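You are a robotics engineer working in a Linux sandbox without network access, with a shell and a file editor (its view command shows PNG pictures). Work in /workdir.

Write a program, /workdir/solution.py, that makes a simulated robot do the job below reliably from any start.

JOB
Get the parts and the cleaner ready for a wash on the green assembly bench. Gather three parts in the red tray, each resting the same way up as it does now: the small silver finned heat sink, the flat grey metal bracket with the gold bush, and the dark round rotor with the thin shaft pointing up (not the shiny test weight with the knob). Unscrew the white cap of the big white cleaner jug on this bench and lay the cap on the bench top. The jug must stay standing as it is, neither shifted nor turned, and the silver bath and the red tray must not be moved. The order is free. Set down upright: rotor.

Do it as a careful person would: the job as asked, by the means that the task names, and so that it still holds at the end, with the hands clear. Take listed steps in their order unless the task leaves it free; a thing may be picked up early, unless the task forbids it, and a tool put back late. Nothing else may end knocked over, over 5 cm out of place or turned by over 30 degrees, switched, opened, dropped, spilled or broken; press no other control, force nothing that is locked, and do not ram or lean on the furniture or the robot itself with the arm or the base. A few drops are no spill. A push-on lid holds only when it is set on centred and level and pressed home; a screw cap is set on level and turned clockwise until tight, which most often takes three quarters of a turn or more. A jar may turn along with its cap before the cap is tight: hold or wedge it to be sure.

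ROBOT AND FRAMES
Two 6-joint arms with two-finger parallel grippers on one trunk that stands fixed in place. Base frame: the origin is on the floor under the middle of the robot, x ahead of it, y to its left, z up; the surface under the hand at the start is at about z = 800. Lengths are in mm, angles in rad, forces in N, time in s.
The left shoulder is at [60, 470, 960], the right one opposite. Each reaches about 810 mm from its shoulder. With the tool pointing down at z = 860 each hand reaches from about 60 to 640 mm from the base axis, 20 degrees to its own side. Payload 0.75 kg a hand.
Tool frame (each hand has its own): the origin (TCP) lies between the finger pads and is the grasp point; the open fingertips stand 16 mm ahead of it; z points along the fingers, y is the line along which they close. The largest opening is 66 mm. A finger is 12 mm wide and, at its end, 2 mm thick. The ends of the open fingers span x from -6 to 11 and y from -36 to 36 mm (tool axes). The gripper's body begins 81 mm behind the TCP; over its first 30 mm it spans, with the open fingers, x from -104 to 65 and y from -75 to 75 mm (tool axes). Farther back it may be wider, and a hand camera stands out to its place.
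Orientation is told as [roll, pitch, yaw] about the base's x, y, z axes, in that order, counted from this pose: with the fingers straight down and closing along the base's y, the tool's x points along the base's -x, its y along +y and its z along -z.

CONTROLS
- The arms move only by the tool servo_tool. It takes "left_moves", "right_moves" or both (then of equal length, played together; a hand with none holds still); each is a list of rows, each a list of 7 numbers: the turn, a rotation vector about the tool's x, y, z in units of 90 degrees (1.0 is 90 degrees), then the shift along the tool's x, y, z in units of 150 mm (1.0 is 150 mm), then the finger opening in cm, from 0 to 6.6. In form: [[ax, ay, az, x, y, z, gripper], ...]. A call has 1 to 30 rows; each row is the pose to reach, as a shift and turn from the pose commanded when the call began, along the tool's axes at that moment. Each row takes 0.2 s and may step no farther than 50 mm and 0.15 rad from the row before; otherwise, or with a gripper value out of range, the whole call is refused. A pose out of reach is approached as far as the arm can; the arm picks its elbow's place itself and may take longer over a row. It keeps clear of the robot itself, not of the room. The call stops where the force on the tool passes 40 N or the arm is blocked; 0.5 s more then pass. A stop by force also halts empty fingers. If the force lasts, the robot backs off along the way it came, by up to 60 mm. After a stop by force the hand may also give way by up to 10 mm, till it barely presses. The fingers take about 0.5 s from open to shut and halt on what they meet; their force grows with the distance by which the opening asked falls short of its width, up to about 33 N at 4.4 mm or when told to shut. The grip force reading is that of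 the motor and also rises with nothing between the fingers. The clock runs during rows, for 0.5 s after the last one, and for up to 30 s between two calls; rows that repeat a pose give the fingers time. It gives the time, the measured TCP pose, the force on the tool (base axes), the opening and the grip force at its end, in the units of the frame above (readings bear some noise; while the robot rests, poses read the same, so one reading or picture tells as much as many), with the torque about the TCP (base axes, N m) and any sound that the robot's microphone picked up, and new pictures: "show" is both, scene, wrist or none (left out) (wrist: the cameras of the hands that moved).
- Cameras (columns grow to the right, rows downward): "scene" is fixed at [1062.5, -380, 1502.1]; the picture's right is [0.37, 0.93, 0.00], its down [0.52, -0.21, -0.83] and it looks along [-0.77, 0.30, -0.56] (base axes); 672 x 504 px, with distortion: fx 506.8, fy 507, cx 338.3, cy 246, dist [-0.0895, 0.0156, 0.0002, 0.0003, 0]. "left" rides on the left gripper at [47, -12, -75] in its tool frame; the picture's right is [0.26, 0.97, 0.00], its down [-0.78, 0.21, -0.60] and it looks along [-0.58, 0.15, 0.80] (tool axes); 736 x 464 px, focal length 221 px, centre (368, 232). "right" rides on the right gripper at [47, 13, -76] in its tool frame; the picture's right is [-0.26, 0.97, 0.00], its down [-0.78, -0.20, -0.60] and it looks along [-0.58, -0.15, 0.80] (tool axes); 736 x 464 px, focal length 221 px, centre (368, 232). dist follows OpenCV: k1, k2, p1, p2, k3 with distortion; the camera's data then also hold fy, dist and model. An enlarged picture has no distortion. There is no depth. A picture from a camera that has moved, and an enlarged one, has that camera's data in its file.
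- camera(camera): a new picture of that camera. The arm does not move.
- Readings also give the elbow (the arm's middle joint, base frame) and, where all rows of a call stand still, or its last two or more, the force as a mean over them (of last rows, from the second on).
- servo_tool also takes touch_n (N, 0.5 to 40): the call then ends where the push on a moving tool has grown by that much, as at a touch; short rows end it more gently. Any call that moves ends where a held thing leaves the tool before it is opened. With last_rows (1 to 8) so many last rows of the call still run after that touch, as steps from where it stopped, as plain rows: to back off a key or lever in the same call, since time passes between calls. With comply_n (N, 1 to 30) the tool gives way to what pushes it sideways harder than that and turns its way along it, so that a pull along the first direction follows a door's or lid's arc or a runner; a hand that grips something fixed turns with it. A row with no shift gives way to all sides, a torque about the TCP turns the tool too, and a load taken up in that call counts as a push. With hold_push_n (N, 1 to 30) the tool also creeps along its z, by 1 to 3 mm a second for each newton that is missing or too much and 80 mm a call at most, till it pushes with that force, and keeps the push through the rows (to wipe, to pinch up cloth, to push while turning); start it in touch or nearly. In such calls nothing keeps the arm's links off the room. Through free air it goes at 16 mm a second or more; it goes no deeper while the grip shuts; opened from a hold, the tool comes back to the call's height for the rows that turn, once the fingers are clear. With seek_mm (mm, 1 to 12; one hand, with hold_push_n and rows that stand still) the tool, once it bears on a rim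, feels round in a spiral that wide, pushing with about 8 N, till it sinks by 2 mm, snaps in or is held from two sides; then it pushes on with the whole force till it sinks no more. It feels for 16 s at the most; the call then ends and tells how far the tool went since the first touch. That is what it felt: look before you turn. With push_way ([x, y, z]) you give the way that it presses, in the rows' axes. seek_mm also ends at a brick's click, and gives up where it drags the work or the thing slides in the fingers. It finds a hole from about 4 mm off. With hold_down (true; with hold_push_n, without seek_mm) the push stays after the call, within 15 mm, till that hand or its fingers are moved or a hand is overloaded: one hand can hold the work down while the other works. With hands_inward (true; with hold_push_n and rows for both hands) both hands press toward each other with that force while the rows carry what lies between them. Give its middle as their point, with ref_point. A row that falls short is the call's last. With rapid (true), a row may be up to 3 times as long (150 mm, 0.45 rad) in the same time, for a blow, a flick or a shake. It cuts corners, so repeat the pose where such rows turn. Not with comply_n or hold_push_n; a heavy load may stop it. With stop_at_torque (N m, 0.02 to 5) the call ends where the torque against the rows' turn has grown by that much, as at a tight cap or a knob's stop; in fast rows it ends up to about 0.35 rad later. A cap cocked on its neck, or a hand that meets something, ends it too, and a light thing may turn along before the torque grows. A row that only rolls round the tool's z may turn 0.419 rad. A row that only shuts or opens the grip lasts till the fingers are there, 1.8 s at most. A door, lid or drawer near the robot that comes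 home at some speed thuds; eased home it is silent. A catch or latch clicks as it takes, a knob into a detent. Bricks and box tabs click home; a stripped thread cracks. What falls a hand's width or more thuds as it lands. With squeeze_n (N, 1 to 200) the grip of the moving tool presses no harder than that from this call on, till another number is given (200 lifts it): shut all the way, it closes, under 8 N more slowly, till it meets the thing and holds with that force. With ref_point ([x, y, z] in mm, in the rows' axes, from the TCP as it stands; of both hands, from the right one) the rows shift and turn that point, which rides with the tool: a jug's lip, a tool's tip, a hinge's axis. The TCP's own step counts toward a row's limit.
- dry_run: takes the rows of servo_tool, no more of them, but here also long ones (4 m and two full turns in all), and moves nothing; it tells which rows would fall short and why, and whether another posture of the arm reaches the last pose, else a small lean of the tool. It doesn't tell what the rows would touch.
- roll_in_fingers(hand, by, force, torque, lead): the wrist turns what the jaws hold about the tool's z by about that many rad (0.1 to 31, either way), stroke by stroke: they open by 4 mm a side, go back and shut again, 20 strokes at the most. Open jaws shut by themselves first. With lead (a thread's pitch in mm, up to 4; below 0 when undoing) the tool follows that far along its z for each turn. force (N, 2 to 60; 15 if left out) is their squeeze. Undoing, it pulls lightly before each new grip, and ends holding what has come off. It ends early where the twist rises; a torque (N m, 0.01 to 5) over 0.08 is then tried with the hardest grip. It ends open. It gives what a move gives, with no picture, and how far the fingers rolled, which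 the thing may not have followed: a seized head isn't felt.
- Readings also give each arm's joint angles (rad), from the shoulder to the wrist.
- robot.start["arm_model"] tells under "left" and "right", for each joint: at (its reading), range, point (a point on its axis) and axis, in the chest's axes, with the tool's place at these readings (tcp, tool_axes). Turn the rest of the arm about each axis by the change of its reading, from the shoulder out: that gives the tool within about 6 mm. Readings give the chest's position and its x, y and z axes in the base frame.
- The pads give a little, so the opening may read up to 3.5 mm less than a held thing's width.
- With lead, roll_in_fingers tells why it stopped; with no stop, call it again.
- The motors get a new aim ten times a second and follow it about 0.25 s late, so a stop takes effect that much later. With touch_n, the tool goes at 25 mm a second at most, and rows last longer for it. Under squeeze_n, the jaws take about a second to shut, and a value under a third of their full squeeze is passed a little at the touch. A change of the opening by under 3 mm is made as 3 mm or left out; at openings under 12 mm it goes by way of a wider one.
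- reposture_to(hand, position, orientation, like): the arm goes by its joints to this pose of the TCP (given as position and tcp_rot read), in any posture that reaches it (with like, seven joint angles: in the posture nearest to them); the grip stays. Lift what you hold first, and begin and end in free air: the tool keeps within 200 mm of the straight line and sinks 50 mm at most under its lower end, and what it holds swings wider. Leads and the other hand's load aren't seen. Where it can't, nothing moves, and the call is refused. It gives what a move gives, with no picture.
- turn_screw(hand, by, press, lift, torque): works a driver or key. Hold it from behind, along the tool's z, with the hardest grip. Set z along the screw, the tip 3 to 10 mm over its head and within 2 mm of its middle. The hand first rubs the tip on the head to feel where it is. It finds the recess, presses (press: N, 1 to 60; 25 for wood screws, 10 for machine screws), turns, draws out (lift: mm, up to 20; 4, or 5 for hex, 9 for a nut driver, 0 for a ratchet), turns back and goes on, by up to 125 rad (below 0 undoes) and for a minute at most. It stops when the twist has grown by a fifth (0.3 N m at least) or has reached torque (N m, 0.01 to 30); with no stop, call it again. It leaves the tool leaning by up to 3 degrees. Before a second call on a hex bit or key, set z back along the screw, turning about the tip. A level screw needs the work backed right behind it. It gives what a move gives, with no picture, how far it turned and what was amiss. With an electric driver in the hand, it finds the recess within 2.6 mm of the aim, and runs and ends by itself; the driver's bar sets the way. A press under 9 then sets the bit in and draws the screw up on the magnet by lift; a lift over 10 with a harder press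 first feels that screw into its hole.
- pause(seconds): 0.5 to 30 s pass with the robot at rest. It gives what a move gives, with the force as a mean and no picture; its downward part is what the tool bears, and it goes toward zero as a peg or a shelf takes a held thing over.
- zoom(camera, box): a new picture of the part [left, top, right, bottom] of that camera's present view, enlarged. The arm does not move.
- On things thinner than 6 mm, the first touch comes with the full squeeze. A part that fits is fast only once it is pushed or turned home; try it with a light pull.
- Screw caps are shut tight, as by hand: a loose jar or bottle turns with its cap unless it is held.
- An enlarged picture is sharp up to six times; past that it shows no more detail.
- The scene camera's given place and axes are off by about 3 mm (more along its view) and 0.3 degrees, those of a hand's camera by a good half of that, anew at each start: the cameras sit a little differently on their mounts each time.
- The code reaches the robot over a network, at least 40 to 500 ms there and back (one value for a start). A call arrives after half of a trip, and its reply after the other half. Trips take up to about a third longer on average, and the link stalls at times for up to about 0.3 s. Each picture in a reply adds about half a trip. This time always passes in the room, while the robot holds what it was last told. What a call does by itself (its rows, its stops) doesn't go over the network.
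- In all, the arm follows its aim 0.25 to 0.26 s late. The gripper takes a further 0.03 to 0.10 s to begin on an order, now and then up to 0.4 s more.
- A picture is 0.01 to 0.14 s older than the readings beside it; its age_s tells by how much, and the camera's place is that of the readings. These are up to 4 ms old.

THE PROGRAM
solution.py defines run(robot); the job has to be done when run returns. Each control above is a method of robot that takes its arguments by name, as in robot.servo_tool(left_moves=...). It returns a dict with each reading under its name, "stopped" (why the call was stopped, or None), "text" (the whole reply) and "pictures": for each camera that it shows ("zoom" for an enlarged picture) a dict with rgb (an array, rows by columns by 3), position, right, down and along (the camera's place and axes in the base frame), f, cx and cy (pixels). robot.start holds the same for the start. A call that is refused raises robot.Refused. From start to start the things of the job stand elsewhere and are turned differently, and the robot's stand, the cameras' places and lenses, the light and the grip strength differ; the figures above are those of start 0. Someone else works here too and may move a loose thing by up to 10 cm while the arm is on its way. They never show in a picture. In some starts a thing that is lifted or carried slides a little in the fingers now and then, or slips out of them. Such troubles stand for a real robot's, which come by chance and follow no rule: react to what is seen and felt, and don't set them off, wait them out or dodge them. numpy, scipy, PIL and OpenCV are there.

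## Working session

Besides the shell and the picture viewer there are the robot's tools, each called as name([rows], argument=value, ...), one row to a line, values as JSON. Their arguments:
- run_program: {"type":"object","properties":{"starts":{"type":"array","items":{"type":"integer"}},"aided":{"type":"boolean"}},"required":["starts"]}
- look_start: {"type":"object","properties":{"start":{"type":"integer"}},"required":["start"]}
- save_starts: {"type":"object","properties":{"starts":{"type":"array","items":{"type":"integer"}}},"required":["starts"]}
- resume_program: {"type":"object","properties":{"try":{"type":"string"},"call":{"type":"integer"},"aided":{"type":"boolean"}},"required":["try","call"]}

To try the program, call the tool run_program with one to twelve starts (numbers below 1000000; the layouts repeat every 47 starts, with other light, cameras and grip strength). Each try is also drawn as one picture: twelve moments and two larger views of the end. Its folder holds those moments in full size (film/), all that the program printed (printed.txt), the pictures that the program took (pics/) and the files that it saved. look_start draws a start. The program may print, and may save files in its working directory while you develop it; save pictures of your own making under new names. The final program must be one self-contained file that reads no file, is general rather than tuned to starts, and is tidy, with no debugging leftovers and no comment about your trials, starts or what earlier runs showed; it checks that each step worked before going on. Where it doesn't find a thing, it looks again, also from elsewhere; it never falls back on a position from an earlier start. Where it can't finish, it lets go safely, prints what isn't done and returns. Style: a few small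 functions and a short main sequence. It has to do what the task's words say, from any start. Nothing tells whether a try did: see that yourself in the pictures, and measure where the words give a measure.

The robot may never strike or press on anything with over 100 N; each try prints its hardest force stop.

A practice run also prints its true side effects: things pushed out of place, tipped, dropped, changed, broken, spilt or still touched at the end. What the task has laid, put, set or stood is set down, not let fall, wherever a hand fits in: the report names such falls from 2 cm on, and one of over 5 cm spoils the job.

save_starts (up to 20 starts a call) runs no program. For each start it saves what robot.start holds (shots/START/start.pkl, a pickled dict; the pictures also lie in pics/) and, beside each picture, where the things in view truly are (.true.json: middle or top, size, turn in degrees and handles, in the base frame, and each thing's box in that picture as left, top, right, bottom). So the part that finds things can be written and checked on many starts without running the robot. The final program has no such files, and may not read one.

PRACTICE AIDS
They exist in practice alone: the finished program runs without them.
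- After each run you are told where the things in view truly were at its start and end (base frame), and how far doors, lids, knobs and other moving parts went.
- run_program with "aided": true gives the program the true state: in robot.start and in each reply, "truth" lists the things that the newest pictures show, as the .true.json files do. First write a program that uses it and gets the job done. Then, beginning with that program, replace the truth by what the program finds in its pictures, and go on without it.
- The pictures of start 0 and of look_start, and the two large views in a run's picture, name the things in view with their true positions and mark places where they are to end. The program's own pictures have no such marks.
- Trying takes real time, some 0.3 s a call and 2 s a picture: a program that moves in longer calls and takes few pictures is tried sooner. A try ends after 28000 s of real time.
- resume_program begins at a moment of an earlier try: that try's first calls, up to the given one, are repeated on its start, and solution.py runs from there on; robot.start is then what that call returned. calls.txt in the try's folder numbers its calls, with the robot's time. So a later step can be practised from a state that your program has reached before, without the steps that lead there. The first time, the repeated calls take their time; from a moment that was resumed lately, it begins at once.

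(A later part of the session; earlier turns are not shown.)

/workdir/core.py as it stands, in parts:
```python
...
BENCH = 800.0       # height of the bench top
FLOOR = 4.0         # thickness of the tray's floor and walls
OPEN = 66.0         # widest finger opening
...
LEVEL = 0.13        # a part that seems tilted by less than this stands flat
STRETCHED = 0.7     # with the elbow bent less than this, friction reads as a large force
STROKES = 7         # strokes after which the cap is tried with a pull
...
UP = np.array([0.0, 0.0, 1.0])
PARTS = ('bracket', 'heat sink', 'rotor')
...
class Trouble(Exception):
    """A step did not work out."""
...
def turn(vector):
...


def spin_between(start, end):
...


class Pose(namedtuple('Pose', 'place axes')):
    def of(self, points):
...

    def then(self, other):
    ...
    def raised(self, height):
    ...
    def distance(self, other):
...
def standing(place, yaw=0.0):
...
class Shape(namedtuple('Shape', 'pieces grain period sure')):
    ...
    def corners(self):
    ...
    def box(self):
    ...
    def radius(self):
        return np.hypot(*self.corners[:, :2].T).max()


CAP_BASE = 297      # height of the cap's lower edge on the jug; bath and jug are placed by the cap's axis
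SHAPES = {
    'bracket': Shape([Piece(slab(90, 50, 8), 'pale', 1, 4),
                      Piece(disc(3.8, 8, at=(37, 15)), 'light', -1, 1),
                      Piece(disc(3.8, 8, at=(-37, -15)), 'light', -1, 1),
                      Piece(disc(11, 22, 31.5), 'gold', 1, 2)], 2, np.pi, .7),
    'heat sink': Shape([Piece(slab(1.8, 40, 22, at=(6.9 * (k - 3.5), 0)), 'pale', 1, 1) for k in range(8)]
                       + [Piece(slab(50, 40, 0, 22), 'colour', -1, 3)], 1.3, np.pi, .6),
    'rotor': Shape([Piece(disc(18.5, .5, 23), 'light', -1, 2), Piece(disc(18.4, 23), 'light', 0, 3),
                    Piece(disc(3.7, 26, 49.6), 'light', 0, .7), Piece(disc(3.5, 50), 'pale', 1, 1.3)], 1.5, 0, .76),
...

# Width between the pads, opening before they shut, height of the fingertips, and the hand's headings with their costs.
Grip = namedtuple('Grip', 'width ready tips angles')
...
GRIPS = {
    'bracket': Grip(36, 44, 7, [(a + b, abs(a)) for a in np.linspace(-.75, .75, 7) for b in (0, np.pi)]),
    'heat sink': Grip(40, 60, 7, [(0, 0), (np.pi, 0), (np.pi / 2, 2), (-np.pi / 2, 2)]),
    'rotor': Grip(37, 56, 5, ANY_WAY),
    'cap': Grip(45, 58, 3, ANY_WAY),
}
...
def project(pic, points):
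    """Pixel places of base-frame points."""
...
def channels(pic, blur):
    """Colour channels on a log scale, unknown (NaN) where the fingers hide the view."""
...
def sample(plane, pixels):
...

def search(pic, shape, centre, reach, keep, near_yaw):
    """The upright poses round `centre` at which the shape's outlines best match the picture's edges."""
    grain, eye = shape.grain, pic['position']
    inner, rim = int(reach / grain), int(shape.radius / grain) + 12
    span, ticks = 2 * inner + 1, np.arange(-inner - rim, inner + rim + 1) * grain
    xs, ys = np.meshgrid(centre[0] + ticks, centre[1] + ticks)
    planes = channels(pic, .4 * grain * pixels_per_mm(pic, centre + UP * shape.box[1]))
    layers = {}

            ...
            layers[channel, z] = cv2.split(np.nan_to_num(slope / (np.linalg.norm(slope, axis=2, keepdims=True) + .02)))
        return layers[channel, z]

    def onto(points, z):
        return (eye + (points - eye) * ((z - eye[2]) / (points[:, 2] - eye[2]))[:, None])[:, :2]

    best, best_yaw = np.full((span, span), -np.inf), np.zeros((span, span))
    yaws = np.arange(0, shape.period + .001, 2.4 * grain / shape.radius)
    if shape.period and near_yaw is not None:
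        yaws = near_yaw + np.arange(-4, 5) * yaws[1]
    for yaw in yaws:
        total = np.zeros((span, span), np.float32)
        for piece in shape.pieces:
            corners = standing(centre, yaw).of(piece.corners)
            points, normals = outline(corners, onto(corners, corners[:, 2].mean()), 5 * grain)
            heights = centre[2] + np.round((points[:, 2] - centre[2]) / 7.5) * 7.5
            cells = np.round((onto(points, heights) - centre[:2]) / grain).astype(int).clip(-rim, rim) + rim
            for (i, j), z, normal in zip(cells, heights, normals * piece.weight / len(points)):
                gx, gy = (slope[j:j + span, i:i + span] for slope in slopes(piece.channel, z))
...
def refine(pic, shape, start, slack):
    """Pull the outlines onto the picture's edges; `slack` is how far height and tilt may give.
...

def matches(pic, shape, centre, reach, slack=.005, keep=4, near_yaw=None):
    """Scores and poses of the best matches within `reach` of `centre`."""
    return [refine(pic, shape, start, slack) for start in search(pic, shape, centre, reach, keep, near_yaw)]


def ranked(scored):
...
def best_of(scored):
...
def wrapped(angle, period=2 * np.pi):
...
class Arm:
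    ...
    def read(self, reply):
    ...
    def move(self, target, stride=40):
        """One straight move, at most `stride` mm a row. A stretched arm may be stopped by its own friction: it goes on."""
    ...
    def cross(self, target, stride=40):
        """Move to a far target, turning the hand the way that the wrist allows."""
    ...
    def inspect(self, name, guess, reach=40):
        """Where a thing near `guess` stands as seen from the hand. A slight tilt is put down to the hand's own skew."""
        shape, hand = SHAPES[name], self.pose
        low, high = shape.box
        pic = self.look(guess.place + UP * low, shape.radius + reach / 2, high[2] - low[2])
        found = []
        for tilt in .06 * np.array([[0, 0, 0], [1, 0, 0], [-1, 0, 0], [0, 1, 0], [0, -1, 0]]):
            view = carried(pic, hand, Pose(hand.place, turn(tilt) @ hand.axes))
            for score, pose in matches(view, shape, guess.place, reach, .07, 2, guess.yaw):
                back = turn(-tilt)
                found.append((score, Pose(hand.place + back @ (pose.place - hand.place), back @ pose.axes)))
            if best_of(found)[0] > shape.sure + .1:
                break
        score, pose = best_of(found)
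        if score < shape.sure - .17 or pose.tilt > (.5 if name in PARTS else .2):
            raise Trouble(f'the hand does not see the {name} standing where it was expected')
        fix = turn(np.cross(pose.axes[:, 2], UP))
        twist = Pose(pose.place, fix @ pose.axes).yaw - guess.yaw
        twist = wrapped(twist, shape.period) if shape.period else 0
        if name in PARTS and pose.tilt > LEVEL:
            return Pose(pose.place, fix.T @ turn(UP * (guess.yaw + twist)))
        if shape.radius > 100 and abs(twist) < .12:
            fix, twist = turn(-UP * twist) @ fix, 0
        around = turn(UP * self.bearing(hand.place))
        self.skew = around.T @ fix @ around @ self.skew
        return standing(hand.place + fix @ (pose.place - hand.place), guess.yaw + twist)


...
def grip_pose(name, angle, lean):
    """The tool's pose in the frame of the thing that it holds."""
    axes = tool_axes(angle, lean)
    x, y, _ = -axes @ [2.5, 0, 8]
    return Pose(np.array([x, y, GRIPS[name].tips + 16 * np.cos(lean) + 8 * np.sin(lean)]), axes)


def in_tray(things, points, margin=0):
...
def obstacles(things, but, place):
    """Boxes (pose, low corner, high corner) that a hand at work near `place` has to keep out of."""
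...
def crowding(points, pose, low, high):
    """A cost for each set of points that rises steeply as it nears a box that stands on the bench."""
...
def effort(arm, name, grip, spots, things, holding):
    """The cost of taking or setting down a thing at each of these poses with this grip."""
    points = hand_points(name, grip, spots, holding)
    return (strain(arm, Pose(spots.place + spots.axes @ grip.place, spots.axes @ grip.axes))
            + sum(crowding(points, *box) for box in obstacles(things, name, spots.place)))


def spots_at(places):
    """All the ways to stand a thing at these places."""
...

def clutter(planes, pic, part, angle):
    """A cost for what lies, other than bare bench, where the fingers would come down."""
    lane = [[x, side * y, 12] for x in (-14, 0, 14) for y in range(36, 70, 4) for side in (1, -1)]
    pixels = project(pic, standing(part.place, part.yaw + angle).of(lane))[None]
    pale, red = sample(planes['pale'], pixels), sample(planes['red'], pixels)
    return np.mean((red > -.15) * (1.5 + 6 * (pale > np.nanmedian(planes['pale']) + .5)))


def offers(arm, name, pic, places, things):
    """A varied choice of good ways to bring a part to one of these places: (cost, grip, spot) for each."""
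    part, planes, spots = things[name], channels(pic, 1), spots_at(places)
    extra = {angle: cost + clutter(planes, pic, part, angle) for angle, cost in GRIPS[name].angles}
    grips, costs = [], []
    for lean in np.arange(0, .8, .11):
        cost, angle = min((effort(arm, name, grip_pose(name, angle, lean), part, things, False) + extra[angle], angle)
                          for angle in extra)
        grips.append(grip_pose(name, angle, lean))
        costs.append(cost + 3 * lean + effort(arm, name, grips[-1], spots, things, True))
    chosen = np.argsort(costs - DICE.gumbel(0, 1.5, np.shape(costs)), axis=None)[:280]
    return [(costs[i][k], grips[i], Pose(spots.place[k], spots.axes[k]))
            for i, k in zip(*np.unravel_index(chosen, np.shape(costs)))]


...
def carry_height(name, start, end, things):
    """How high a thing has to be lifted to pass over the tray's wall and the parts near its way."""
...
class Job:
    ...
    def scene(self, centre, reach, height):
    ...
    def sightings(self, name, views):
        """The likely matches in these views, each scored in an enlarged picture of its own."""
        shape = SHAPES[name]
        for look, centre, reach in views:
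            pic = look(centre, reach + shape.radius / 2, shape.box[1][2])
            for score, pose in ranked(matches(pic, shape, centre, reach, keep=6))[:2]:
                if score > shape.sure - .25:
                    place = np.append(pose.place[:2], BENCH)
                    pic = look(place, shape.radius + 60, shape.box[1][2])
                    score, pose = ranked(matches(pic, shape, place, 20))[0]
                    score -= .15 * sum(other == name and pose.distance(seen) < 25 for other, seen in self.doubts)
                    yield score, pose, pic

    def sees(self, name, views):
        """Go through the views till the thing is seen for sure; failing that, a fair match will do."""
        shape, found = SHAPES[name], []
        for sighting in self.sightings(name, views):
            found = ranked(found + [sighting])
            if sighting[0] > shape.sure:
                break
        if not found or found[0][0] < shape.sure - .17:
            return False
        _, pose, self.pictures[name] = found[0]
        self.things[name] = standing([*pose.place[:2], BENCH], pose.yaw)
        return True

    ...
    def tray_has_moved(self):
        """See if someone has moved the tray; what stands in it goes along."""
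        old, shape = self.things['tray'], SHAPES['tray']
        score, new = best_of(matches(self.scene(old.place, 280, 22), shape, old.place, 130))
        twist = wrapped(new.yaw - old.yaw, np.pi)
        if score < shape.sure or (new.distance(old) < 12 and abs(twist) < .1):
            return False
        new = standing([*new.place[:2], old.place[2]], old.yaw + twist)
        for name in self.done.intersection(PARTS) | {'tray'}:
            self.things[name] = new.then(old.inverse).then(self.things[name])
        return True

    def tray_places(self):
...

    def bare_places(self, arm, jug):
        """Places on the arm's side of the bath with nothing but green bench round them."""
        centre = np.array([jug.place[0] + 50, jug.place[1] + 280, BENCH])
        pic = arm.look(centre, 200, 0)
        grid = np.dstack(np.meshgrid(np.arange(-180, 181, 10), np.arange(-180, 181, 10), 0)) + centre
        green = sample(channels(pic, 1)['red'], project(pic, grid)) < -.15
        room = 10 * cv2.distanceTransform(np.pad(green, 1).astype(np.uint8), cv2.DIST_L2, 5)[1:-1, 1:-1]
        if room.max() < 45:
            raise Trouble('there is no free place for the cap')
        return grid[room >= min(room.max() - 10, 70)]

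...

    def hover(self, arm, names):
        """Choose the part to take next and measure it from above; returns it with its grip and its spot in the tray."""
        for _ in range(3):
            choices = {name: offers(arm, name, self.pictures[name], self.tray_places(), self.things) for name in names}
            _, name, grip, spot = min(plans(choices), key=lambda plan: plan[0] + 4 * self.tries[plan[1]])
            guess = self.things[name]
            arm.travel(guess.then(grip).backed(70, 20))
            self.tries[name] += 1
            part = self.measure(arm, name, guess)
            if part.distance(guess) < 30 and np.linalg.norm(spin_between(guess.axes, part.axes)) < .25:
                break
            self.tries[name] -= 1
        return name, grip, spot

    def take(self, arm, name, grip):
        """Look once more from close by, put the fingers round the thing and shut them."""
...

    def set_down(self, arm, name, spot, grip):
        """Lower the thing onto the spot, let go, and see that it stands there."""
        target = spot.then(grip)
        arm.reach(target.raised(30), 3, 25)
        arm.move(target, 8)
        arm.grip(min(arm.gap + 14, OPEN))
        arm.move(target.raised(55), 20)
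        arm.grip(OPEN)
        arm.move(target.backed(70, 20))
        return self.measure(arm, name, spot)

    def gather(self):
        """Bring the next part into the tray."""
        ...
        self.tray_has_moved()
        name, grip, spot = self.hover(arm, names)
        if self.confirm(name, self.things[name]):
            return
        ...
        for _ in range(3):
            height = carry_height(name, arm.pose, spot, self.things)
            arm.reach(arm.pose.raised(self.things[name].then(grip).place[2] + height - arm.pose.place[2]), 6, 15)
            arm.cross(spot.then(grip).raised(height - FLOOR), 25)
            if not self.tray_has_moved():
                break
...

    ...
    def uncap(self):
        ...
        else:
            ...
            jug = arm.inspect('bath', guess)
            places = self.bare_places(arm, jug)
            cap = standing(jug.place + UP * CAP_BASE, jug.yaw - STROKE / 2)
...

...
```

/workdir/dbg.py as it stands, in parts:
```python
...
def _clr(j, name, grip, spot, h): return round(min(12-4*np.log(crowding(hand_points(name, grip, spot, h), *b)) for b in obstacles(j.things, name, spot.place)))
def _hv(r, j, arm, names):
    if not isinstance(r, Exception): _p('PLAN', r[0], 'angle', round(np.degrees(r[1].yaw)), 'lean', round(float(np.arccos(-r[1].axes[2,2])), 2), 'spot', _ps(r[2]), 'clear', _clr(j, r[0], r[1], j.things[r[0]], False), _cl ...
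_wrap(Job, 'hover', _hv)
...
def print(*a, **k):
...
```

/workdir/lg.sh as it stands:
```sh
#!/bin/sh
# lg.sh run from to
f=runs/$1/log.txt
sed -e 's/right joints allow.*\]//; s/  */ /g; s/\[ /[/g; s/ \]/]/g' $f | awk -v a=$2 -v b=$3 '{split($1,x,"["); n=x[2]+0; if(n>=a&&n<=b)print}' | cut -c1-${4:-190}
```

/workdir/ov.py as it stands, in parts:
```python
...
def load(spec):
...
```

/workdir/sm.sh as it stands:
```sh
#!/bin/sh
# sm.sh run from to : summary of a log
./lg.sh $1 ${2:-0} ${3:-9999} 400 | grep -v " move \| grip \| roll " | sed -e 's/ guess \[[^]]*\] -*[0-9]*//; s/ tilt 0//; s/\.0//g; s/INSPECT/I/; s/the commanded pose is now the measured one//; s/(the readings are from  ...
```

```bash
cd /workdir && for f in $(grep -l "left the tool" runs/*/log.txt); do echo "== $f"; grep -B6 "TEXT.*left the tool" $f | grep -E "grip 0|TEXT|move" | sed -e 's/right joints allow.*\]//; s/  */ /g; s/\[ /[/g; s/ \]/]/g; s/; the commanded.*//; s/err \[[^]]*\] \[[^]]*\]//; s/ q \[.*//' | cut -c1-120; done; ls -d runs/02[0-5]_* | wc -l
```

```text
== runs/009_start3/log.txt
[10 17s] move r [553.6 -237.9 902.4]  F [4. 2. 6.] g 66.0
[12 19s] move r [553. -237.7 853.9]  F [4. 1. 7.] g 66.0
[13 21s] move r [561.3 -241.2 827.4]  F [-12. -6. 3.] g 66.0
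[14 22s] move r [561.3 -241.2 827.4]  F [-18. -10. 1.] g 66.0
[15 24s] grip 0 -> 34.2 [562.3 -241.1 826.5] F [-11. -6. 2.]
[16 26s] TEXT / stopped in row 4 (right hand): the held thing left the tool
== runs/013_start3/log.txt
[13 21s] move r [561.3 -241.2 827.]  F [-10. -5. 4.] g 66.0
[14 22s] move r [561.3 -241.2 827.]  F [-18. -9. 2.] g 66.0
[15 23s] move r [561.3 -241.2 827.]  F [-15. -8. 2.] g 66.0
[17 25s] move r [561.3 -241.2 823.]  F [-7. -5. 4.] g 44.0
[18 26s] grip 0 -> 34.2 [562.7 -241.6 826.] F [-3. -2. 6.]
[19 29s] TEXT / stopped in row 4 (right hand): the held thing left the tool
[175 243s] move r [555. -244.5 827.]  F [17. 11. 5.] g 65.6
[176 244s] move r [555. -244.5 827.]  F [17. 11. 5.] g 65.6
[177 245s] move r [555. -244.5 827.]  F [15. 9. 3.] g 65.6
[179 248s] move r [555. -244.5 823.]  F [-12. -10. 4.] g 43.6
[180 249s] grip 0 -> 34.0 [551.4 -245.6 825.6] F [-14. -10. 4.]
[181 251s] TEXT / stopped in row 4 (right hand): the held thing left the tool
== runs/015_start3/log.txt
[9 14s] move r [553.6 -237.9 940.]  F [-13. -6. -0.] g 66.0
[10 15s] move r [553.6 -237.9 897.9]  F [3. 1. 5.] g 66.0
[12 17s] move r [552.3 -237.8 851.5]  F [3. 2. 6.] g 66.0
[13 19s] move r [561.3 -241.5 826.1]  F [-17. -9. 4.] g 66.0
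[14 21s] grip 0 -> 49.2 [561.8 -242.5 824.3] F [-15. -7. 2.]
[15 22s] TEXT / stopped in row 3 (right hand): the held thing left the tool
[23 37s] move r [553.9 -238.2 897.9]  F [3. 2. 6.] g 66.0
[25 39s] move r [550.8 -234.9 851.4]  F [4. 2. 6.] g 66.0
[26 41s] move r [559.7 -238.7 826.]  F [-17. -10. 3.] g 66.0
[27 42s] move r [559.7 -238.7 826.]  F [4. 3. 5.] g 66.0
[28 43s] grip 0 -> 49.2 [560.7 -239.3 824.4] F [0. 1. 5.]
[29 45s] TEXT / stopped in row 3 (right hand): the held thing left the tool
== runs/018_start7/log.txt
[135 168s] move r [716.3 -331.8 822.5]  F [-22. -4. 3.] g 66.0
[137 169s] move r [716.3 -331.8 817.5]  F [-20. -3. 5.] g 55.9
[138 171s] grip 0 -> 36.9 [719.8 -331.4 819.7] F [-7. -1. 4.]
[139 173s] move r [719.8 -331.4 874.1]  F [-1. -0. -11.] g 36.9
[140 175s] TEXT / stopped in row 6 (right hand): the held thing left the tool
== runs/022_start29/log.txt
[105 149s] move r [378.8 -228.5 822.1]  F [-9. -6. 4.] g 65.6
[107 151s] move r [378.8 -228.5 817.1]  F [-2. -3. 9.] g 59.8
[108 153s] grip 0 -> 39.0 [377.5 -225.6 818.5] F [-4. -2. 7.]
[109 155s] TEXT / stopped in row 5 (right hand): the held thing left the tool
== runs/022_start9/log.txt
[169 250s] move r [660. -348.5 819.2]  F [4. -0. 7.] g 43.9
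[170 251s] grip 0 -> 34.0 [662.3 -348.3 821.3] F [7. -0. 6.]
[171 253s] move r [662.3 -348.3 873.2]  F [-0. 1. -11.] g 34.0
[172 254s] move r [662.3 -348.3 873.2]  F [2. -1. -8.] g 34.0
[173 256s] move r [662.3 -348.3 873.2]  F [25. 1. -9.] g 34.0
[174 258s] TEXT / stops so far: 4, the hardest at 52 N / stopped in row 5 (right hand): the held thing left the tool
== runs/023_start9/log.txt
[1 138s] move r [730.4 -178.5 877.5]  F [12. 6. -11.] g 36.7
[2 140s] move r [730.4 -178.5 877.5]  F [13. 7. -9.] g 36.7
[3 143s] TEXT / stopped in row 9 (right hand): the held thing left the tool
== runs/024_start10/log.txt
[103 145s] move r [496.8 -368.9 833.3]  F [3. 0. 6.] g 65.9
[105 147s] move r [496.8 -368.9 828.3]  F [4. -0. 5.] g 44.0
[106 148s] grip 0 -> 34.0 [496.5 -368.6 827.4] F [4. 0. 9.]
[107 150s] move r [496.5 -368.6 882.3]  F [-0. -1. -11.] g 34.0
[108 152s] TEXT / stopped in row 5 (right hand): the held thing left the tool
== runs/024_start13/log.txt
[120 197s] move r [400.8 -308.8 828.4]  F [1. 1. 7.] g 66.0
[122 199s] move r [400.8 -308.8 823.4]  F [-8. -3. 4.] g 60.0
[123 201s] grip 0 -> 38.9 [401.7 -308.8 823.1] F [-10. -4. 3.]
[124 203s] TEXT / stopped in row 5 (right hand): the held thing left the tool
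== runs/025_start3/log.txt
[72 110s] move r [403.2 -348. 825.4]  F [-4. -1. 4.] g 66.0
[73 111s] move r [403.2 -348. 825.4]  F [-8. -3. 2.] g 66.0
[75 114s] move r [403.2 -348. 820.4]  F [3. -0. 7.] g 60.0
[76 115s] grip 0 -> 39.2 [404.3 -348. 821.3] F [-3. -2. 7.]
[77 118s] TEXT / stopped in row 5 (right hand): the held thing left the tool
[134 198s] move r [558.8 -243.2 826.8]  F [-13. -8. 4.] g 66.0
[136 200s] move r [558.8 -243.2 821.8]  F [-13. -8. 8.] g 43.8
[137 201s] grip 0 -> 34.2 [561. -243.1 824.9] F [-10. -6. 6.]
[138 203s] move r [561. -243.1 875.8]  F [-1. -0. -10.] g 34.2
[139 206s] TEXT / stopped in row 7 (right hand): the held thing left the tool
[195 285s] move r [544.5 -134.7 823.4]  F [3. 5. 9.] g 44.0
[196 287s] grip 0 -> 35.2 [545.8 -133.4 826.3] F [2. 4. 8.]
[197 288s] move r [545.8 -133.4 877.4]  F [-1. 0. -12.] g 35.2
[198 290s] move r [545.8 -133.4 877.4]  F [-1. -0. -11.] g 35.2
[199 292s] TEXT / stopped in row 7 (right hand): the held thing left the tool
== runs/025_start7/log.txt
[128 178s] move r [522.3 -163.2 825.2]  F [-8. -6. 3.] g 66.0
[129 179s] move r [522.3 -163.2 825.2]  F [-11. -6. 2.] g 66.0
[131 181s] move r [522.3 -163.2 820.2]  F [3. 2. 5.] g 60.1
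[132 183s] grip 0 -> 39.0 [520.2 -164.4 816.8] F [5. 2. 7.]
[133 185s] TEXT / stopped in row 5 (right hand): the held thing left the tool
42
```

```bash
cd /workdir && python - <<'E'
import pickle
s=pickle.load(open('shots/0/start.pkl','rb'))
for j in s['arm_model']['right']['joints'] if 'joints' in s['arm_model']['right'] else s['arm_model']['right']:
    print(j)
E
cat shots/0/pics/000_scene.true.json | head -c 1500; ls shots/0 shots/0/pics
```

```text
at
range
point
axis
slides
tcp
tool_axes
{"time_s": 0.0, "things": [{"name": "heat sink", "centre": [319.0, -457.0, 811.0], "size": [50.0, 40.0, 22.0], "yaw": -32.0, "tilt": 0, "foot_top_z": [800.0, 822.0], "box": [137, 340, 171, 369]}, {"name": "tray", "centre": [350.0, -96.0, 811.0], "size": [240.0, 160.0, 22.0], "yaw": -177.0, "tilt": 0, "foot_top_z": [800.0, 822.0], "box": [281, 271, 404, 374]}, {"name": "bracket", "centre": [423.0, -355.0, 811.0], "size": [90.0, 50.0, 22.0], "yaw": 130.0, "tilt": 0, "foot_top_z": [800.0, 822.0], "box": [191, 359, 247, 407]}, {"name": "magnet rotor", "centre": [512.0, -222.0, 825.0], "size": [37.0, 37.0, 50.0], "yaw": 176.0, "tilt": 0, "foot_top_z": [800.0, 850.0], "box": [295, 377, 317, 408]}, {"name": "cleaner jug", "centre": [349.0, 167.0, 997.0], "size": [170.0, 110.0, 273.0], "yaw": 0.0, "tilt": 0, "foot_top_z": [860.0, 1133.0], "box": [421, 152, 511, 254]}, {"name": "assembly bench top", "top": [604.0, 250.0, 800.0], "size": [1760.0, 709.0], "yaw": -90.0}, {"name": "cleaner jug cap", "centre": [304.0, 167.0, 1108.0], "size": [45.0, 44.0, 22.0], "yaw": 0.0, "tilt": 0, "foot_top_z": [1097.0, 1119.0], "box": [444, 142, 469, 162]}, {"name": "bracket bush", "centre": [423.0, -355.0, 823.0], "moves": "slides", "axis": [0.0, 0.0, -1.0], "now": 0.0, "shut_open": [0.0, 8.0], "box": [211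, 367, 224, 380]}, {"name": "ultrasonic bath", "centre": [345.0, 171.0, 890.0], "size": [270.0, 176.0, 180.0], "yaw": 0.0, "tilt": 0, "foot_top_z": [800.0, 980.0], "box": [389, 191, 539, 335]}, {"namshots/0:
pics
start.pkl

shots/0/pics:
000_left.json
000_left.png
000_left.true.json
000_right.json
000_right.png
000_right.true.json
000_scene.json
000_scene.png
000_scene.true.json
```

```bash
cd /workdir && python - <<'E'
import pickle
s=pickle.load(open('shots/0/start.pkl','rb'))
print(s['arm_model']['right']['range'])
E
./sm.sh 018_start7 130 175 170 | head -30; ls runs/018_start7 runs/018_start7/film | head -60
```

```text
[[-3.05433, 3.05433], [-1.81514, 1.22173], [0.0, 0.0], [0.03491, 3.10669], [-3.05433, 3.05433], [-1.8326, 2.19911], [-3.05433, 3.05433]]
[132 164s] I 11 rotor [0.66, 0.57, 0.66, 0.67, 0.66] [716.8 -334.4 798.5] 0 true [731, -336, 825] -173 skew [0.7 5.9 2.3]
[134 165s] I 12 rotor [0.62, 0.63, 0.63, 0.63, 0.63] [718.8 -330.4 796.9] 0 true [731, -336, 825] -173 skew [1.4 4.2 2.3]
[138 171s] CARRY 57
[140 175s] TEXT / stopped in row 6 (right hand): the held thing left the tool; 
[140 175s] SAYS gather: stopped in row 6 (right hand): the held thing left the tool; 
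[147 184s] FIND tray [0.95] [451.6 63.4 800.] 81 true [455, 62, 811] 81
[151 189s] I 13 tray [0.94] [450.9 63.9 801.1] 81 true [455, 62, 811] 81 skew [1.6 1.9 1.9]
[152 189s] I 14 bracket [0.92] [445.1 26.6 809.5] 43 true [452, 21, 815] -137 skew [2.5 1.1 1.9]
[153 189s] I 15 heat sink [0.88] [448.3 120.3 785.5] 74 true [450, 117, 815] -107 skew [0.8 3.8 1.9]
[160 194s] FIND rotor [0.64, 0.42, 0.49, 0.5, 0.52] [666.1 -230.5 800.] -0 true [670, -242, 818] 176 tilt 90
[161 194s] TRAY [0.94] False
[161 194s] GRIP rotor angle -15 lean 0.77
[164 202s] I 16 rotor [0.48, 0.47, 0.46, 0.5, 0.48] the hand does not see the rotor standing where it was expected true [670, -242, 818] 176 tilt 90 skew [0.8 3.8 1.9]
[164 202s] SAYS gather: the hand does not see the rotor standing where it was expected
[170 209s] FIND tray [0.9] [450.3 64.2 800.] 81 true [455, 62, 811] 81
[174 215s] I 17 tray [0.94] [452.3 63.4 800.8] 81 true [455, 62, 811] 81 skew [1.5 1.7 1.6]
[175 215s] I 18 bracket [0.92] [445.7 25.8 808.9] 42 true [452, 21, 815] -137 skew [2.5 1.1 1.6]
runs/018_start7:
calls.txt
film
film.png
ins01.pkl
ins02.pkl
ins03.pkl
ins04.pkl
ins05.pkl
ins06.pkl
ins07.pkl
ins08.pkl
ins09.pkl
ins10.pkl
ins11.pkl
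ins12.pkl
ins13.pkl
ins14.pkl
ins15.pkl
ins16.pkl
ins17.pkl
ins18.pkl
ins19.pkl
ins20.pkl
ins21.pkl
ins22.pkl
ins23.pkl
ins24.pkl
ins25.pkl
ins26.pkl
ins27.pkl
ins28.pkl
log.txt
pics
printed.txt
solution.py

runs/018_start7/film:
00_0s.png
01_16s.png
02_39s.png
03_57s.png
04_84s.png
05_104s.png
06_137s.png
07_164s.png
08_204s.png
09_243s.png
10_304s.png
11_348s.png
```

```bash
cd /workdir && cat ov.py; python - <<'E'
import pickle,cv2,numpy as np
d=pickle.load(open('runs/018_start7/ins16.pkl','rb'))
a=d['pic']['rgb']
import glob
print(len(glob.glob('runs/018_start7/pics/*')), sorted(glob.glob('runs/018_start7/pics/*png'))[20:40])
b=cv2.imread('runs/018_start7/pics/160_zoom.png') if glob.glob('runs/018_start7/pics/160_zoom.png') else None
cv2.imwrite('v/a.png',a[...,::-1])
E
```

```text
"""python ov.py out.png cols size run:N run:N ... : overlay of hand fits"""
import sys,glob,pickle,cv2,numpy as np
import core as C
def load(spec):
    r,n=spec.split(':'); return pickle.load(open(glob.glob(f'runs/{r}/ins{int(n):02d}.pkl')[0],'rb'))
def draw(pic,shape,pose,img=None,col=(0,255,255),k=1):
    img=img if img is not None else pic['rgb'].copy()
    for p in shape.pieces:
        h=cv2.convexHull((C.project(pic,pose.of(p.corners))*16*k-8).astype(np.int32)); cv2.polylines(img,[h],True,col,1,cv2.LINE_AA,4)
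    return img
def sheet(imgs,cols,size,out):
    t=[]
    for im in imgs:
        s=size/max(im.shape[:2]); im=cv2.resize(im,None,fx=s,fy=s,interpolation=cv2.INTER_AREA); t.append(im)
    H=max(i.shape[0] for i in t); t=[cv2.copyMakeBorder(i,0,H-i.shape[0]+2,0,size-i.shape[1]+2,0) for i in t]
    while len(t)%cols: t.append(np.zeros_like(t[0]))
    cv2.imwrite(out,np.vstack([np.hstack(t[i:i+cols]) for i in range(0,len(t),cols)])[:,:,::-1])
if __name__=='__main__':
    imgs=[]
    for spec in sys.argv[4:]:
        d=load(spec); pic=d['pic']; img=pic['rgb'].copy()
        cs,_=cv2.findContours(pic['hidden'].astype(np.uint8),cv2.RETR_LIST,cv2.CHAIN_APPROX_SIMPLE); cv2.drawContours(img,cs,-1,(255,0,255),1)
        sh=C.SHAPES[d['name']]
        sc,pose=C.best_of(C.matches(pic,sh,C.Pose(*d['guess']).place,40,.07,2))
        draw(pic,sh,pose,img); cv2.putText(img,f"{spec} {sc:.2f}",(5,25),0,.8,(255,255,0),2); imgs.append(img)
    sheet(imgs,int(sys.argv[2]),int(sys.argv[3]),sys.argv[1])
248 ['runs/018_start7/pics/099_zoom.png', 'runs/018_start7/pics/108_zoom.png', 'runs/018_start7/pics/113_zoom.png', 'runs/018_start7/pics/114_zoom.png', 'runs/018_start7/pics/115_zoom.png', 'runs/018_start7/pics/116_zoom.png', 'runs/018_start7/pics/117_zoom.png', 'runs/018_start7/pics/118_zoom.png', 'runs/018_start7/pics/119_zoom.png', 'runs/018_start7/pics/123_zoom.png', 'runs/018_start7/pics/125_zoom.png', 'runs/018_start7/pics/133_zoom.png', 'runs/018_start7/pics/142_zoom.png', 'runs/018_start7/pics/147_zoom.png', 'runs/018_start7/pics/148_zoom.png', 'runs/018_start7/pics/149_zoom.png', 'runs/018_start7/pics/150_zoom.png', 'runs/018_start7/pics/151_zoom.png', 'runs/018_start7/pics/152_zoom.png', 'runs/018_start7/pics/156_zoom.png']
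```

View /workdir/v/a.png

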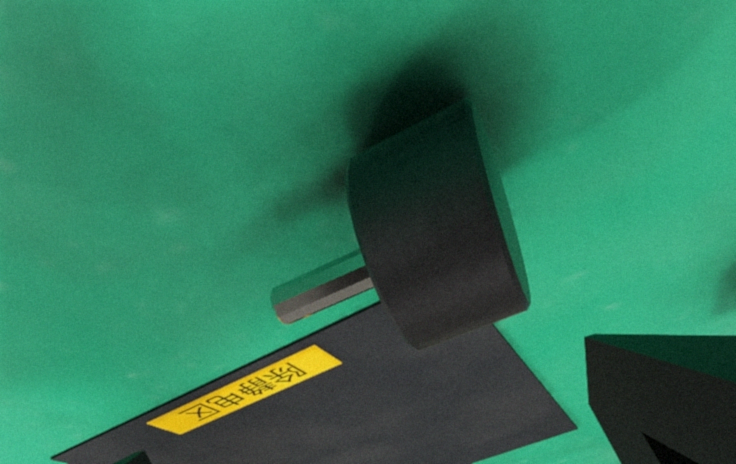

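```bash
cd /workdir && cp core.py core_v3.py && python - <<'E'
s=open('core.py').read()
def rep(old,new):
    global s
    assert s.count(old)==1,(s.count(old),old)
    s=s.replace(old,new)
rep("""        return np.hypot(*self.corners[:, :2].T).max()

""","""        return np.hypot(*self.corners[:, :2].T).max()

    def turned(self, axes):
        return self._replace(pieces=[piece._replace(corners=piece.corners @ axes.T) for piece in self.pieces],
                             period=self.period if axes[2, 2] > np.cos(LEVEL) else 2 * np.pi)

    def resting(self, place, axes):
        \"\"\"Its pose when it is turned like this and its lowest point is at the height of `place`.\"\"\"
        heights = np.vstack([self.corners, self.corners * [1, 1, 0]]) @ axes[2]
        return Pose(place - UP * heights.min(), axes)

""")
rep("""# Width between the pads""","""# The tilts at which a part that has slipped out of the fingers may come to rest.
LEANING = [(.4, 0, 0), (0, .4, 0), (.3, .3, 0), (.3, -.3, 0)]
FALLEN = {'bracket': LEANING, 'heat sink': LEANING, 'rotor': [(np.pi / 2, 0, 0), (.5, 0, 0)]}

# Width between the pads""")
rep("def search(pic, shape, centre, reach, keep, near_yaw):","def search(pic, shape, centre, reach, keep, any_yaw):")
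rep("""    if shape.period and near_yaw is not None:
        yaws = near_yaw + np.arange(-4, 5) * yaws[1]
""","""    if shape.period and not any_yaw:
        yaws = np.arange(-4, 5) * yaws[1]
""")
rep('''def matches(pic, shape, centre, reach, slack=.005, keep=4, near_yaw=None):
    """Scores and poses of the best matches within `reach` of `centre`."""
    return [refine(pic, shape, start, slack) for start in search(pic, shape, centre, reach, keep, near_yaw)]
''','''def matches(pic, shape, guess, reach, slack=.005, keep=4, any_yaw=True):
    """Scores and poses of the best matches that lie within `reach` of `guess` and are tilted like it."""
    shape = shape.turned(guess.axes)
    found = [refine(pic, shape, start, slack) for start in search(pic, shape, guess.place, reach, keep, any_yaw)]
    return [(score, Pose(pose.place, pose.axes @ guess.axes)) for score, pose in found]
''')
rep("""        low, high = shape.box
        pic = self.look(guess.place + UP * low, shape.radius + reach / 2, high[2] - low[2])
""","""        turned = shape.turned(guess.axes)
        low, high = turned.box
        pic = self.look(guess.place + UP * low, turned.radius + reach / 2, high[2] - low[2])
""")
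rep("matches(view, shape, guess.place, reach, .07, 2, guess.yaw)","matches(view, shape, guess, reach, .07, 2, False)")
rep("""        if score < shape.sure - .17 or pose.tilt > (.5 if name in PARTS else .2):
            raise Trouble(f'the hand does not see the {name} standing where it was expected')
        fix = turn(np.cross(pose.axes[:, 2], UP))
        twist = Pose(pose.place, fix @ pose.axes).yaw - guess.yaw
        twist = wrapped(twist, shape.period) if shape.period else 0
        if name in PARTS and pose.tilt > LEVEL:
            return Pose(pose.place, fix.T @ turn(UP * (guess.yaw + twist)))
""","""        if score < shape.sure - .17 or pose.axes[:, 2] @ guess.axes[:, 2] < np.cos(.5 if name in PARTS else .2):
            raise Trouble(f'the hand does not see the {name} where it was expected')
        if name in PARTS and pose.tilt > LEVEL:
            return pose
        fix = turn(np.cross(pose.axes[:, 2], UP))
        twist = wrapped(Pose(pose.place, fix @ pose.axes).yaw - guess.yaw)
""")
rep("""    x, y, _ = -axes @ [2.5, 0, 8]
    return Pose(np.array([x, y, GRIPS[name].tips + 16 * np.cos(lean) + 8 * np.sin(lean)]), axes)
""","""    pads = UP * (GRIPS[name].tips + 8 * abs(np.cos(lean)) + 5.5 * abs(np.sin(lean)))
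    return Pose(pads - axes @ [2.5, 0, 8], axes)


def release(name, grip):
    \"\"\"The tool's pose as it sets the thing down; one held from the side is left tilted, to settle upright.\"\"\"
    lean = np.arctan2(-grip.axes[2, 0], -grip.axes[2, 2])
    return SHAPES[name].resting(np.zeros(3), turn(grip.axes[:, 1] * (lean - np.clip(lean, -.55, .85)))).then(grip)
""")
rep("""            + sum(crowding(points, *box) for box in obstacles(things, name, spots.place)))
""","""            + sum(crowding(points, *box) for box in obstacles(things, name, spots.place))
            + 3 * (BENCH + 2 - points[..., 2].min(-1)).clip(0))
""")
rep('''def clutter(planes, pic, part, angle):
    """A cost for what lies, other than bare bench, where the fingers would come down."""
    lane = [[x, side * y, 12] for x in (-14, 0, 14) for y in range(36, 70, 4) for side in (1, -1)]
    pixels = project(pic, standing(part.place, part.yaw + angle).of(lane))[None]
    pale, red = sample(planes['pale'], pixels), sample(planes['red'], pixels)
    return np.mean((red > -.15) * (1.5 + 6 * (pale > np.nanmedian(planes['pale']) + .5)))
''','''def clutter(pic):
    """For each pixel, a cost for what lies there other than bare bench."""
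    planes = channels(pic, 1)
    return np.float32((planes['red'] > -.15) * (1.5 + 6 * (planes['pale'] > np.nanmedian(planes['pale']) + .5)))
''')
rep("""    part, planes, spots = things[name], channels(pic, 1), spots_at(places)
    extra = {angle: cost + clutter(planes, pic, part, angle) for angle, cost in GRIPS[name].angles}
    grips, costs = [], []
    for lean in np.arange(0, .8, .11):
        cost, angle = min((effort(arm, name, grip_pose(name, angle, lean), part, things, False) + extra[angle], angle)
                          for angle in extra)
        grips.append(grip_pose(name, angle, lean))
        costs.append(cost + 3 * lean + effort(arm, name, grips[-1], spots, things, True))
""","""    part, busy, spots = things[name], clutter(pic), spots_at(places)
    lane = list(product((-14, 0, 14), [*range(-68, -35, 4), *range(36, 69, 4)], [8]))

    def taking(grip):
        under_fingers = sample(busy, project(pic, part.then(grip).of(lane))[None])
        return effort(arm, name, grip, part, things, False) + np.nan_to_num(under_fingers).mean()

    grips, costs = [], []
    for lean in np.arange(-2.2, 2.2, .2) if part.tilt > TIPPED else np.arange(0, .8, .11):
        cost, angle = min((taking(grip_pose(name, angle, lean)) + extra, angle) for angle, extra in GRIPS[name].angles)
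        grips.append(grip_pose(name, angle, lean))
        loose = release(name, grips[-1])
        left_tilted = np.linalg.norm(spin_between(grips[-1].axes, loose.axes))
        costs.append(cost + 3 * abs(lean) + 25 * left_tilted ** 2 + effort(arm, name, loose, spots, things, True))
""")
rep("""STRETCHED =""","""TIPPED = 1.0        # a part tilted by more than this lies on its side
STRETCHED =""")
rep("""        shape = SHAPES[name]
        for look, centre, reach in views:
            pic = look(centre, reach + shape.radius / 2, shape.box[1][2])
            for score, pose in ranked(matches(pic, shape, centre, reach, keep=6))[:2]:
                if score > shape.sure - .25:
                    place = np.append(pose.place[:2], BENCH)
                    pic = look(place, shape.radius + 60, shape.box[1][2])
                    score, pose = ranked(matches(pic, shape, place, 20))[0]
                    score -= .15 * sum(other == name and pose.distance(seen) < 25 for other, seen in self.doubts)
                    yield score, pose, pic
""","""        shape = SHAPES[name]
        tilts = [(0, 0, 0)] + (FALLEN[name] if self.tries[name] else [])
        for look, centre, reach in views:
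            wide = look(centre, reach + shape.radius / 2, shape.box[1][2])
            for tilt in tilts:
                guess, slack = shape.resting(centre, turn(tilt)), .07 if any(tilt) else .005
                for score, pose in ranked(matches(wide, shape, guess, reach, slack, 6))[:2]:
                    if score > shape.sure - .25:
                        place = np.append(pose.place[:2], BENCH)
                        pic = look(place, shape.radius + 60, shape.box[1][2])
                        score, pose = best_of(matches(pic, shape, shape.resting(place, guess.axes), 20, slack))
                        yield score - .15 * self.doubted(name, pose), pose, pic

    def doubted(self, name, pose):
        return sum(other == name and pose.distance(seen) < 25 and abs(pose.tilt - seen.tilt) < .2
                   for other, seen in self.doubts)
""")
rep("""        self.things[name] = standing([*pose.place[:2], BENCH], pose.yaw)
""","""        self.things[name] = pose if pose.tilt > LEVEL else standing([*pose.place[:2], BENCH], pose.yaw)
""")
rep("matches(self.scene(old.place, 280, 22), shape, old.place, 130)","matches(self.scene(old.place, 280, 22), shape, old, 130)")
rep('''    def bare_places(self, arm, jug):
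        """Places on the arm's side of the bath with nothing but green bench round them."""
        centre = np.array([jug.place[0] + 50, jug.place[1] + 280, BENCH])
        pic = arm.look(centre, 200, 0)
''','''    def bare_places(self, look, centre):
        """Places near `centre` with nothing but green bench round them."""
        pic = look(centre, 200, 0)
''')
rep("there is no free place for the cap","there is no free place on the bench")
rep("self.bare_places(arm, jug)","self.bare_places(arm.look, guess.place + [50, 280, 0])")
rep('''    def hover(self, arm, names):
        """Choose the part to take next and measure it from above; returns it with its grip and its spot in the tray."""
''','''    def hover(self, arm, names, places):
        """Choose the part to take next and measure it from above; returns it with its grip and its spot."""
''')
rep("offers(arm, name, self.pictures[name], self.tray_places(), self.things)","offers(arm, name, self.pictures[name], places, self.things)")
rep('''    def set_down(self''','''    def carry(self, arm, name, spot, grip):
        """Lift the part from where it was taken and bring it over the spot."""
        height = carry_height(name, arm.pose, spot, self.things)
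        taken = self.things[name].then(grip)
        arm.reach(arm.pose.raised(taken.place[2] + height - arm.pose.place[2]), 6, 15)
        arm.cross(spot.then(release(name, grip)).raised(height - FLOOR), 25)

    def set_down(self''')
rep("""        target = spot.then(grip)
        arm.reach(target.raised(30), 3, 25)""","""        target = spot.then(release(name, grip))
        arm.reach(target.raised(30), 3, 25)""")
rep('''    def gather(self):''','''    def stand_up(self, arm, name):
        """Take a part that lies on its side and stand it on the bench again."""
        places = self.bare_places(self.scene, arm.cells.mean(0) - [0, 60, 0])
        _, grip, spot = self.hover(arm, [name], places[::3])
        self.take(arm, name, grip)
        self.carry(arm, name, spot, grip)
        self.set_down(arm, name, spot, grip)

    def gather(self):''')
rep("""        name, grip, spot = self.hover(arm, names)
""","""        for name in names:
            if self.things[name].tilt > TIPPED:
                return self.stand_up(arm, name)
        name, grip, spot = self.hover(arm, names, self.tray_places())
""")
rep("""            height = carry_height(name, arm.pose, spot, self.things)
            arm.reach(arm.pose.raised(self.things[name].then(grip).place[2] + height - arm.pose.place[2]), 6, 15)
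            arm.cross(spot.then(grip).raised(height - FLOOR), 25)
""","""            self.carry(arm, name, spot, grip)
""")
open('core.py','w').write(s)

d=open('dbg.py').read()
d=d.replace("def _hv(r, j, arm, names):","def _hv(r, j, arm, names, places):")
d=d.replace("round(float(np.arccos(-r[1].axes[2,2])), 2)","round(float(np.arctan2(-r[1].axes[2,0], -r[1].axes[2,2])), 2), 'effort', round(float(effort(arm, r[0], r[1], j.things[r[0]], j.things, False))), round(float(effort(arm, r[0], release(r[0], r[1]), r[2], j.things, True)))")
d=d.replace("_clr(j, *r, True))","_clr(j, r[0], release(r[0], r[1]), r[2], True))")
open('dbg.py','w').write(d)
E
cat > sab.py <<'E'

# ======== sabotage (development only) ========
_SAB = SABLIST
_rng = None
_carry = Job.carry
def _sab_carry(j, arm, name, spot, grip):
    global _rng
    if name not in _SAB: return _carry(j, arm, name, spot, grip)
    _SAB.remove(name)
    if _rng is None: _rng = np.random.default_rng(int(j.things['tray'].place[0] * 1000) + SEED)
    part = j.things[name]
    arm.reach(arm.pose.raised(60), 6, 15)
    if name == 'rotor':
        opts = []
        for _ in range(600):
            a = _rng.uniform(0, 2 * np.pi); w = _rng.uniform(0, .5)
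            place = part.place * (1 - w) + spot.place * w + _rng.normal(0, 25, 3); place[2] = BENCH + 45
            pose = Pose(place, turn(1.15 * np.array([np.cos(a), np.sin(a), 0])) @ turn(UP * _rng.uniform(-1.5, 1.5)) @ part.axes)
            opts.append((float(effort(arm, name, grip, pose, j.things, False)) + 30 * in_tray(j.things, place, 50), pose))
        opts.sort(key=lambda o: o[0]); c, pose = opts[_rng.integers(12)]
        arm.cross(pose.then(grip).raised(30), 25); arm.move(pose.then(grip), 20)
    else:
        tray = j.things['tray']; opts = []
        for _ in range(200):
            k = _rng.integers(2); p = _rng.uniform(-1, 1, 3) * [90, 50, 0]; p[k] = _rng.choice([-1, 1]) * ([118, 78][k] + _rng.choice([-1, 1]) * _rng.uniform(5, 22))
            pose = standing(tray.of(p) + UP * 50, spot.yaw + _rng.uniform(-.6, .6))
            opts.append((float(effort(arm, name, grip, pose, j.things, False)) + pose.distance(part) / 30, pose))
        opts.sort(key=lambda o: o[0]); c, pose = opts[_rng.integers(10)]
        arm.cross(pose.then(grip), 25)
    arm.grip(OPEN)
    raise Trouble('SABOTAGE')
Job.carry = _sab_carry
_init = Job.__init__
def _init2(j, robot):
    _init(j, robot); j.done |= {'cap', *SKIP}
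Job.__init__ = _init2
Job.survey_ = Job.survey
def survey(j):
    j.done -= set(SKIP); j.survey_(); j.done |= set(SKIP)
Job.survey = survey
E
cat > mks.sh <<'E'
#!/bin/sh
# mks.sh "['rotor']" "['bracket','heat sink']" seed
(cat core.py dbg.py; echo "SABLIST = $1; SKIP = $2; SEED = ${3:-0}"; cat sab.py) > solution.py
E
chmod +x mks.sh; ./mks.sh "['rotor']" "['bracket','heat sink']"; python -c "import solution"; rm -f log.txt
```

```text
(no output)
```

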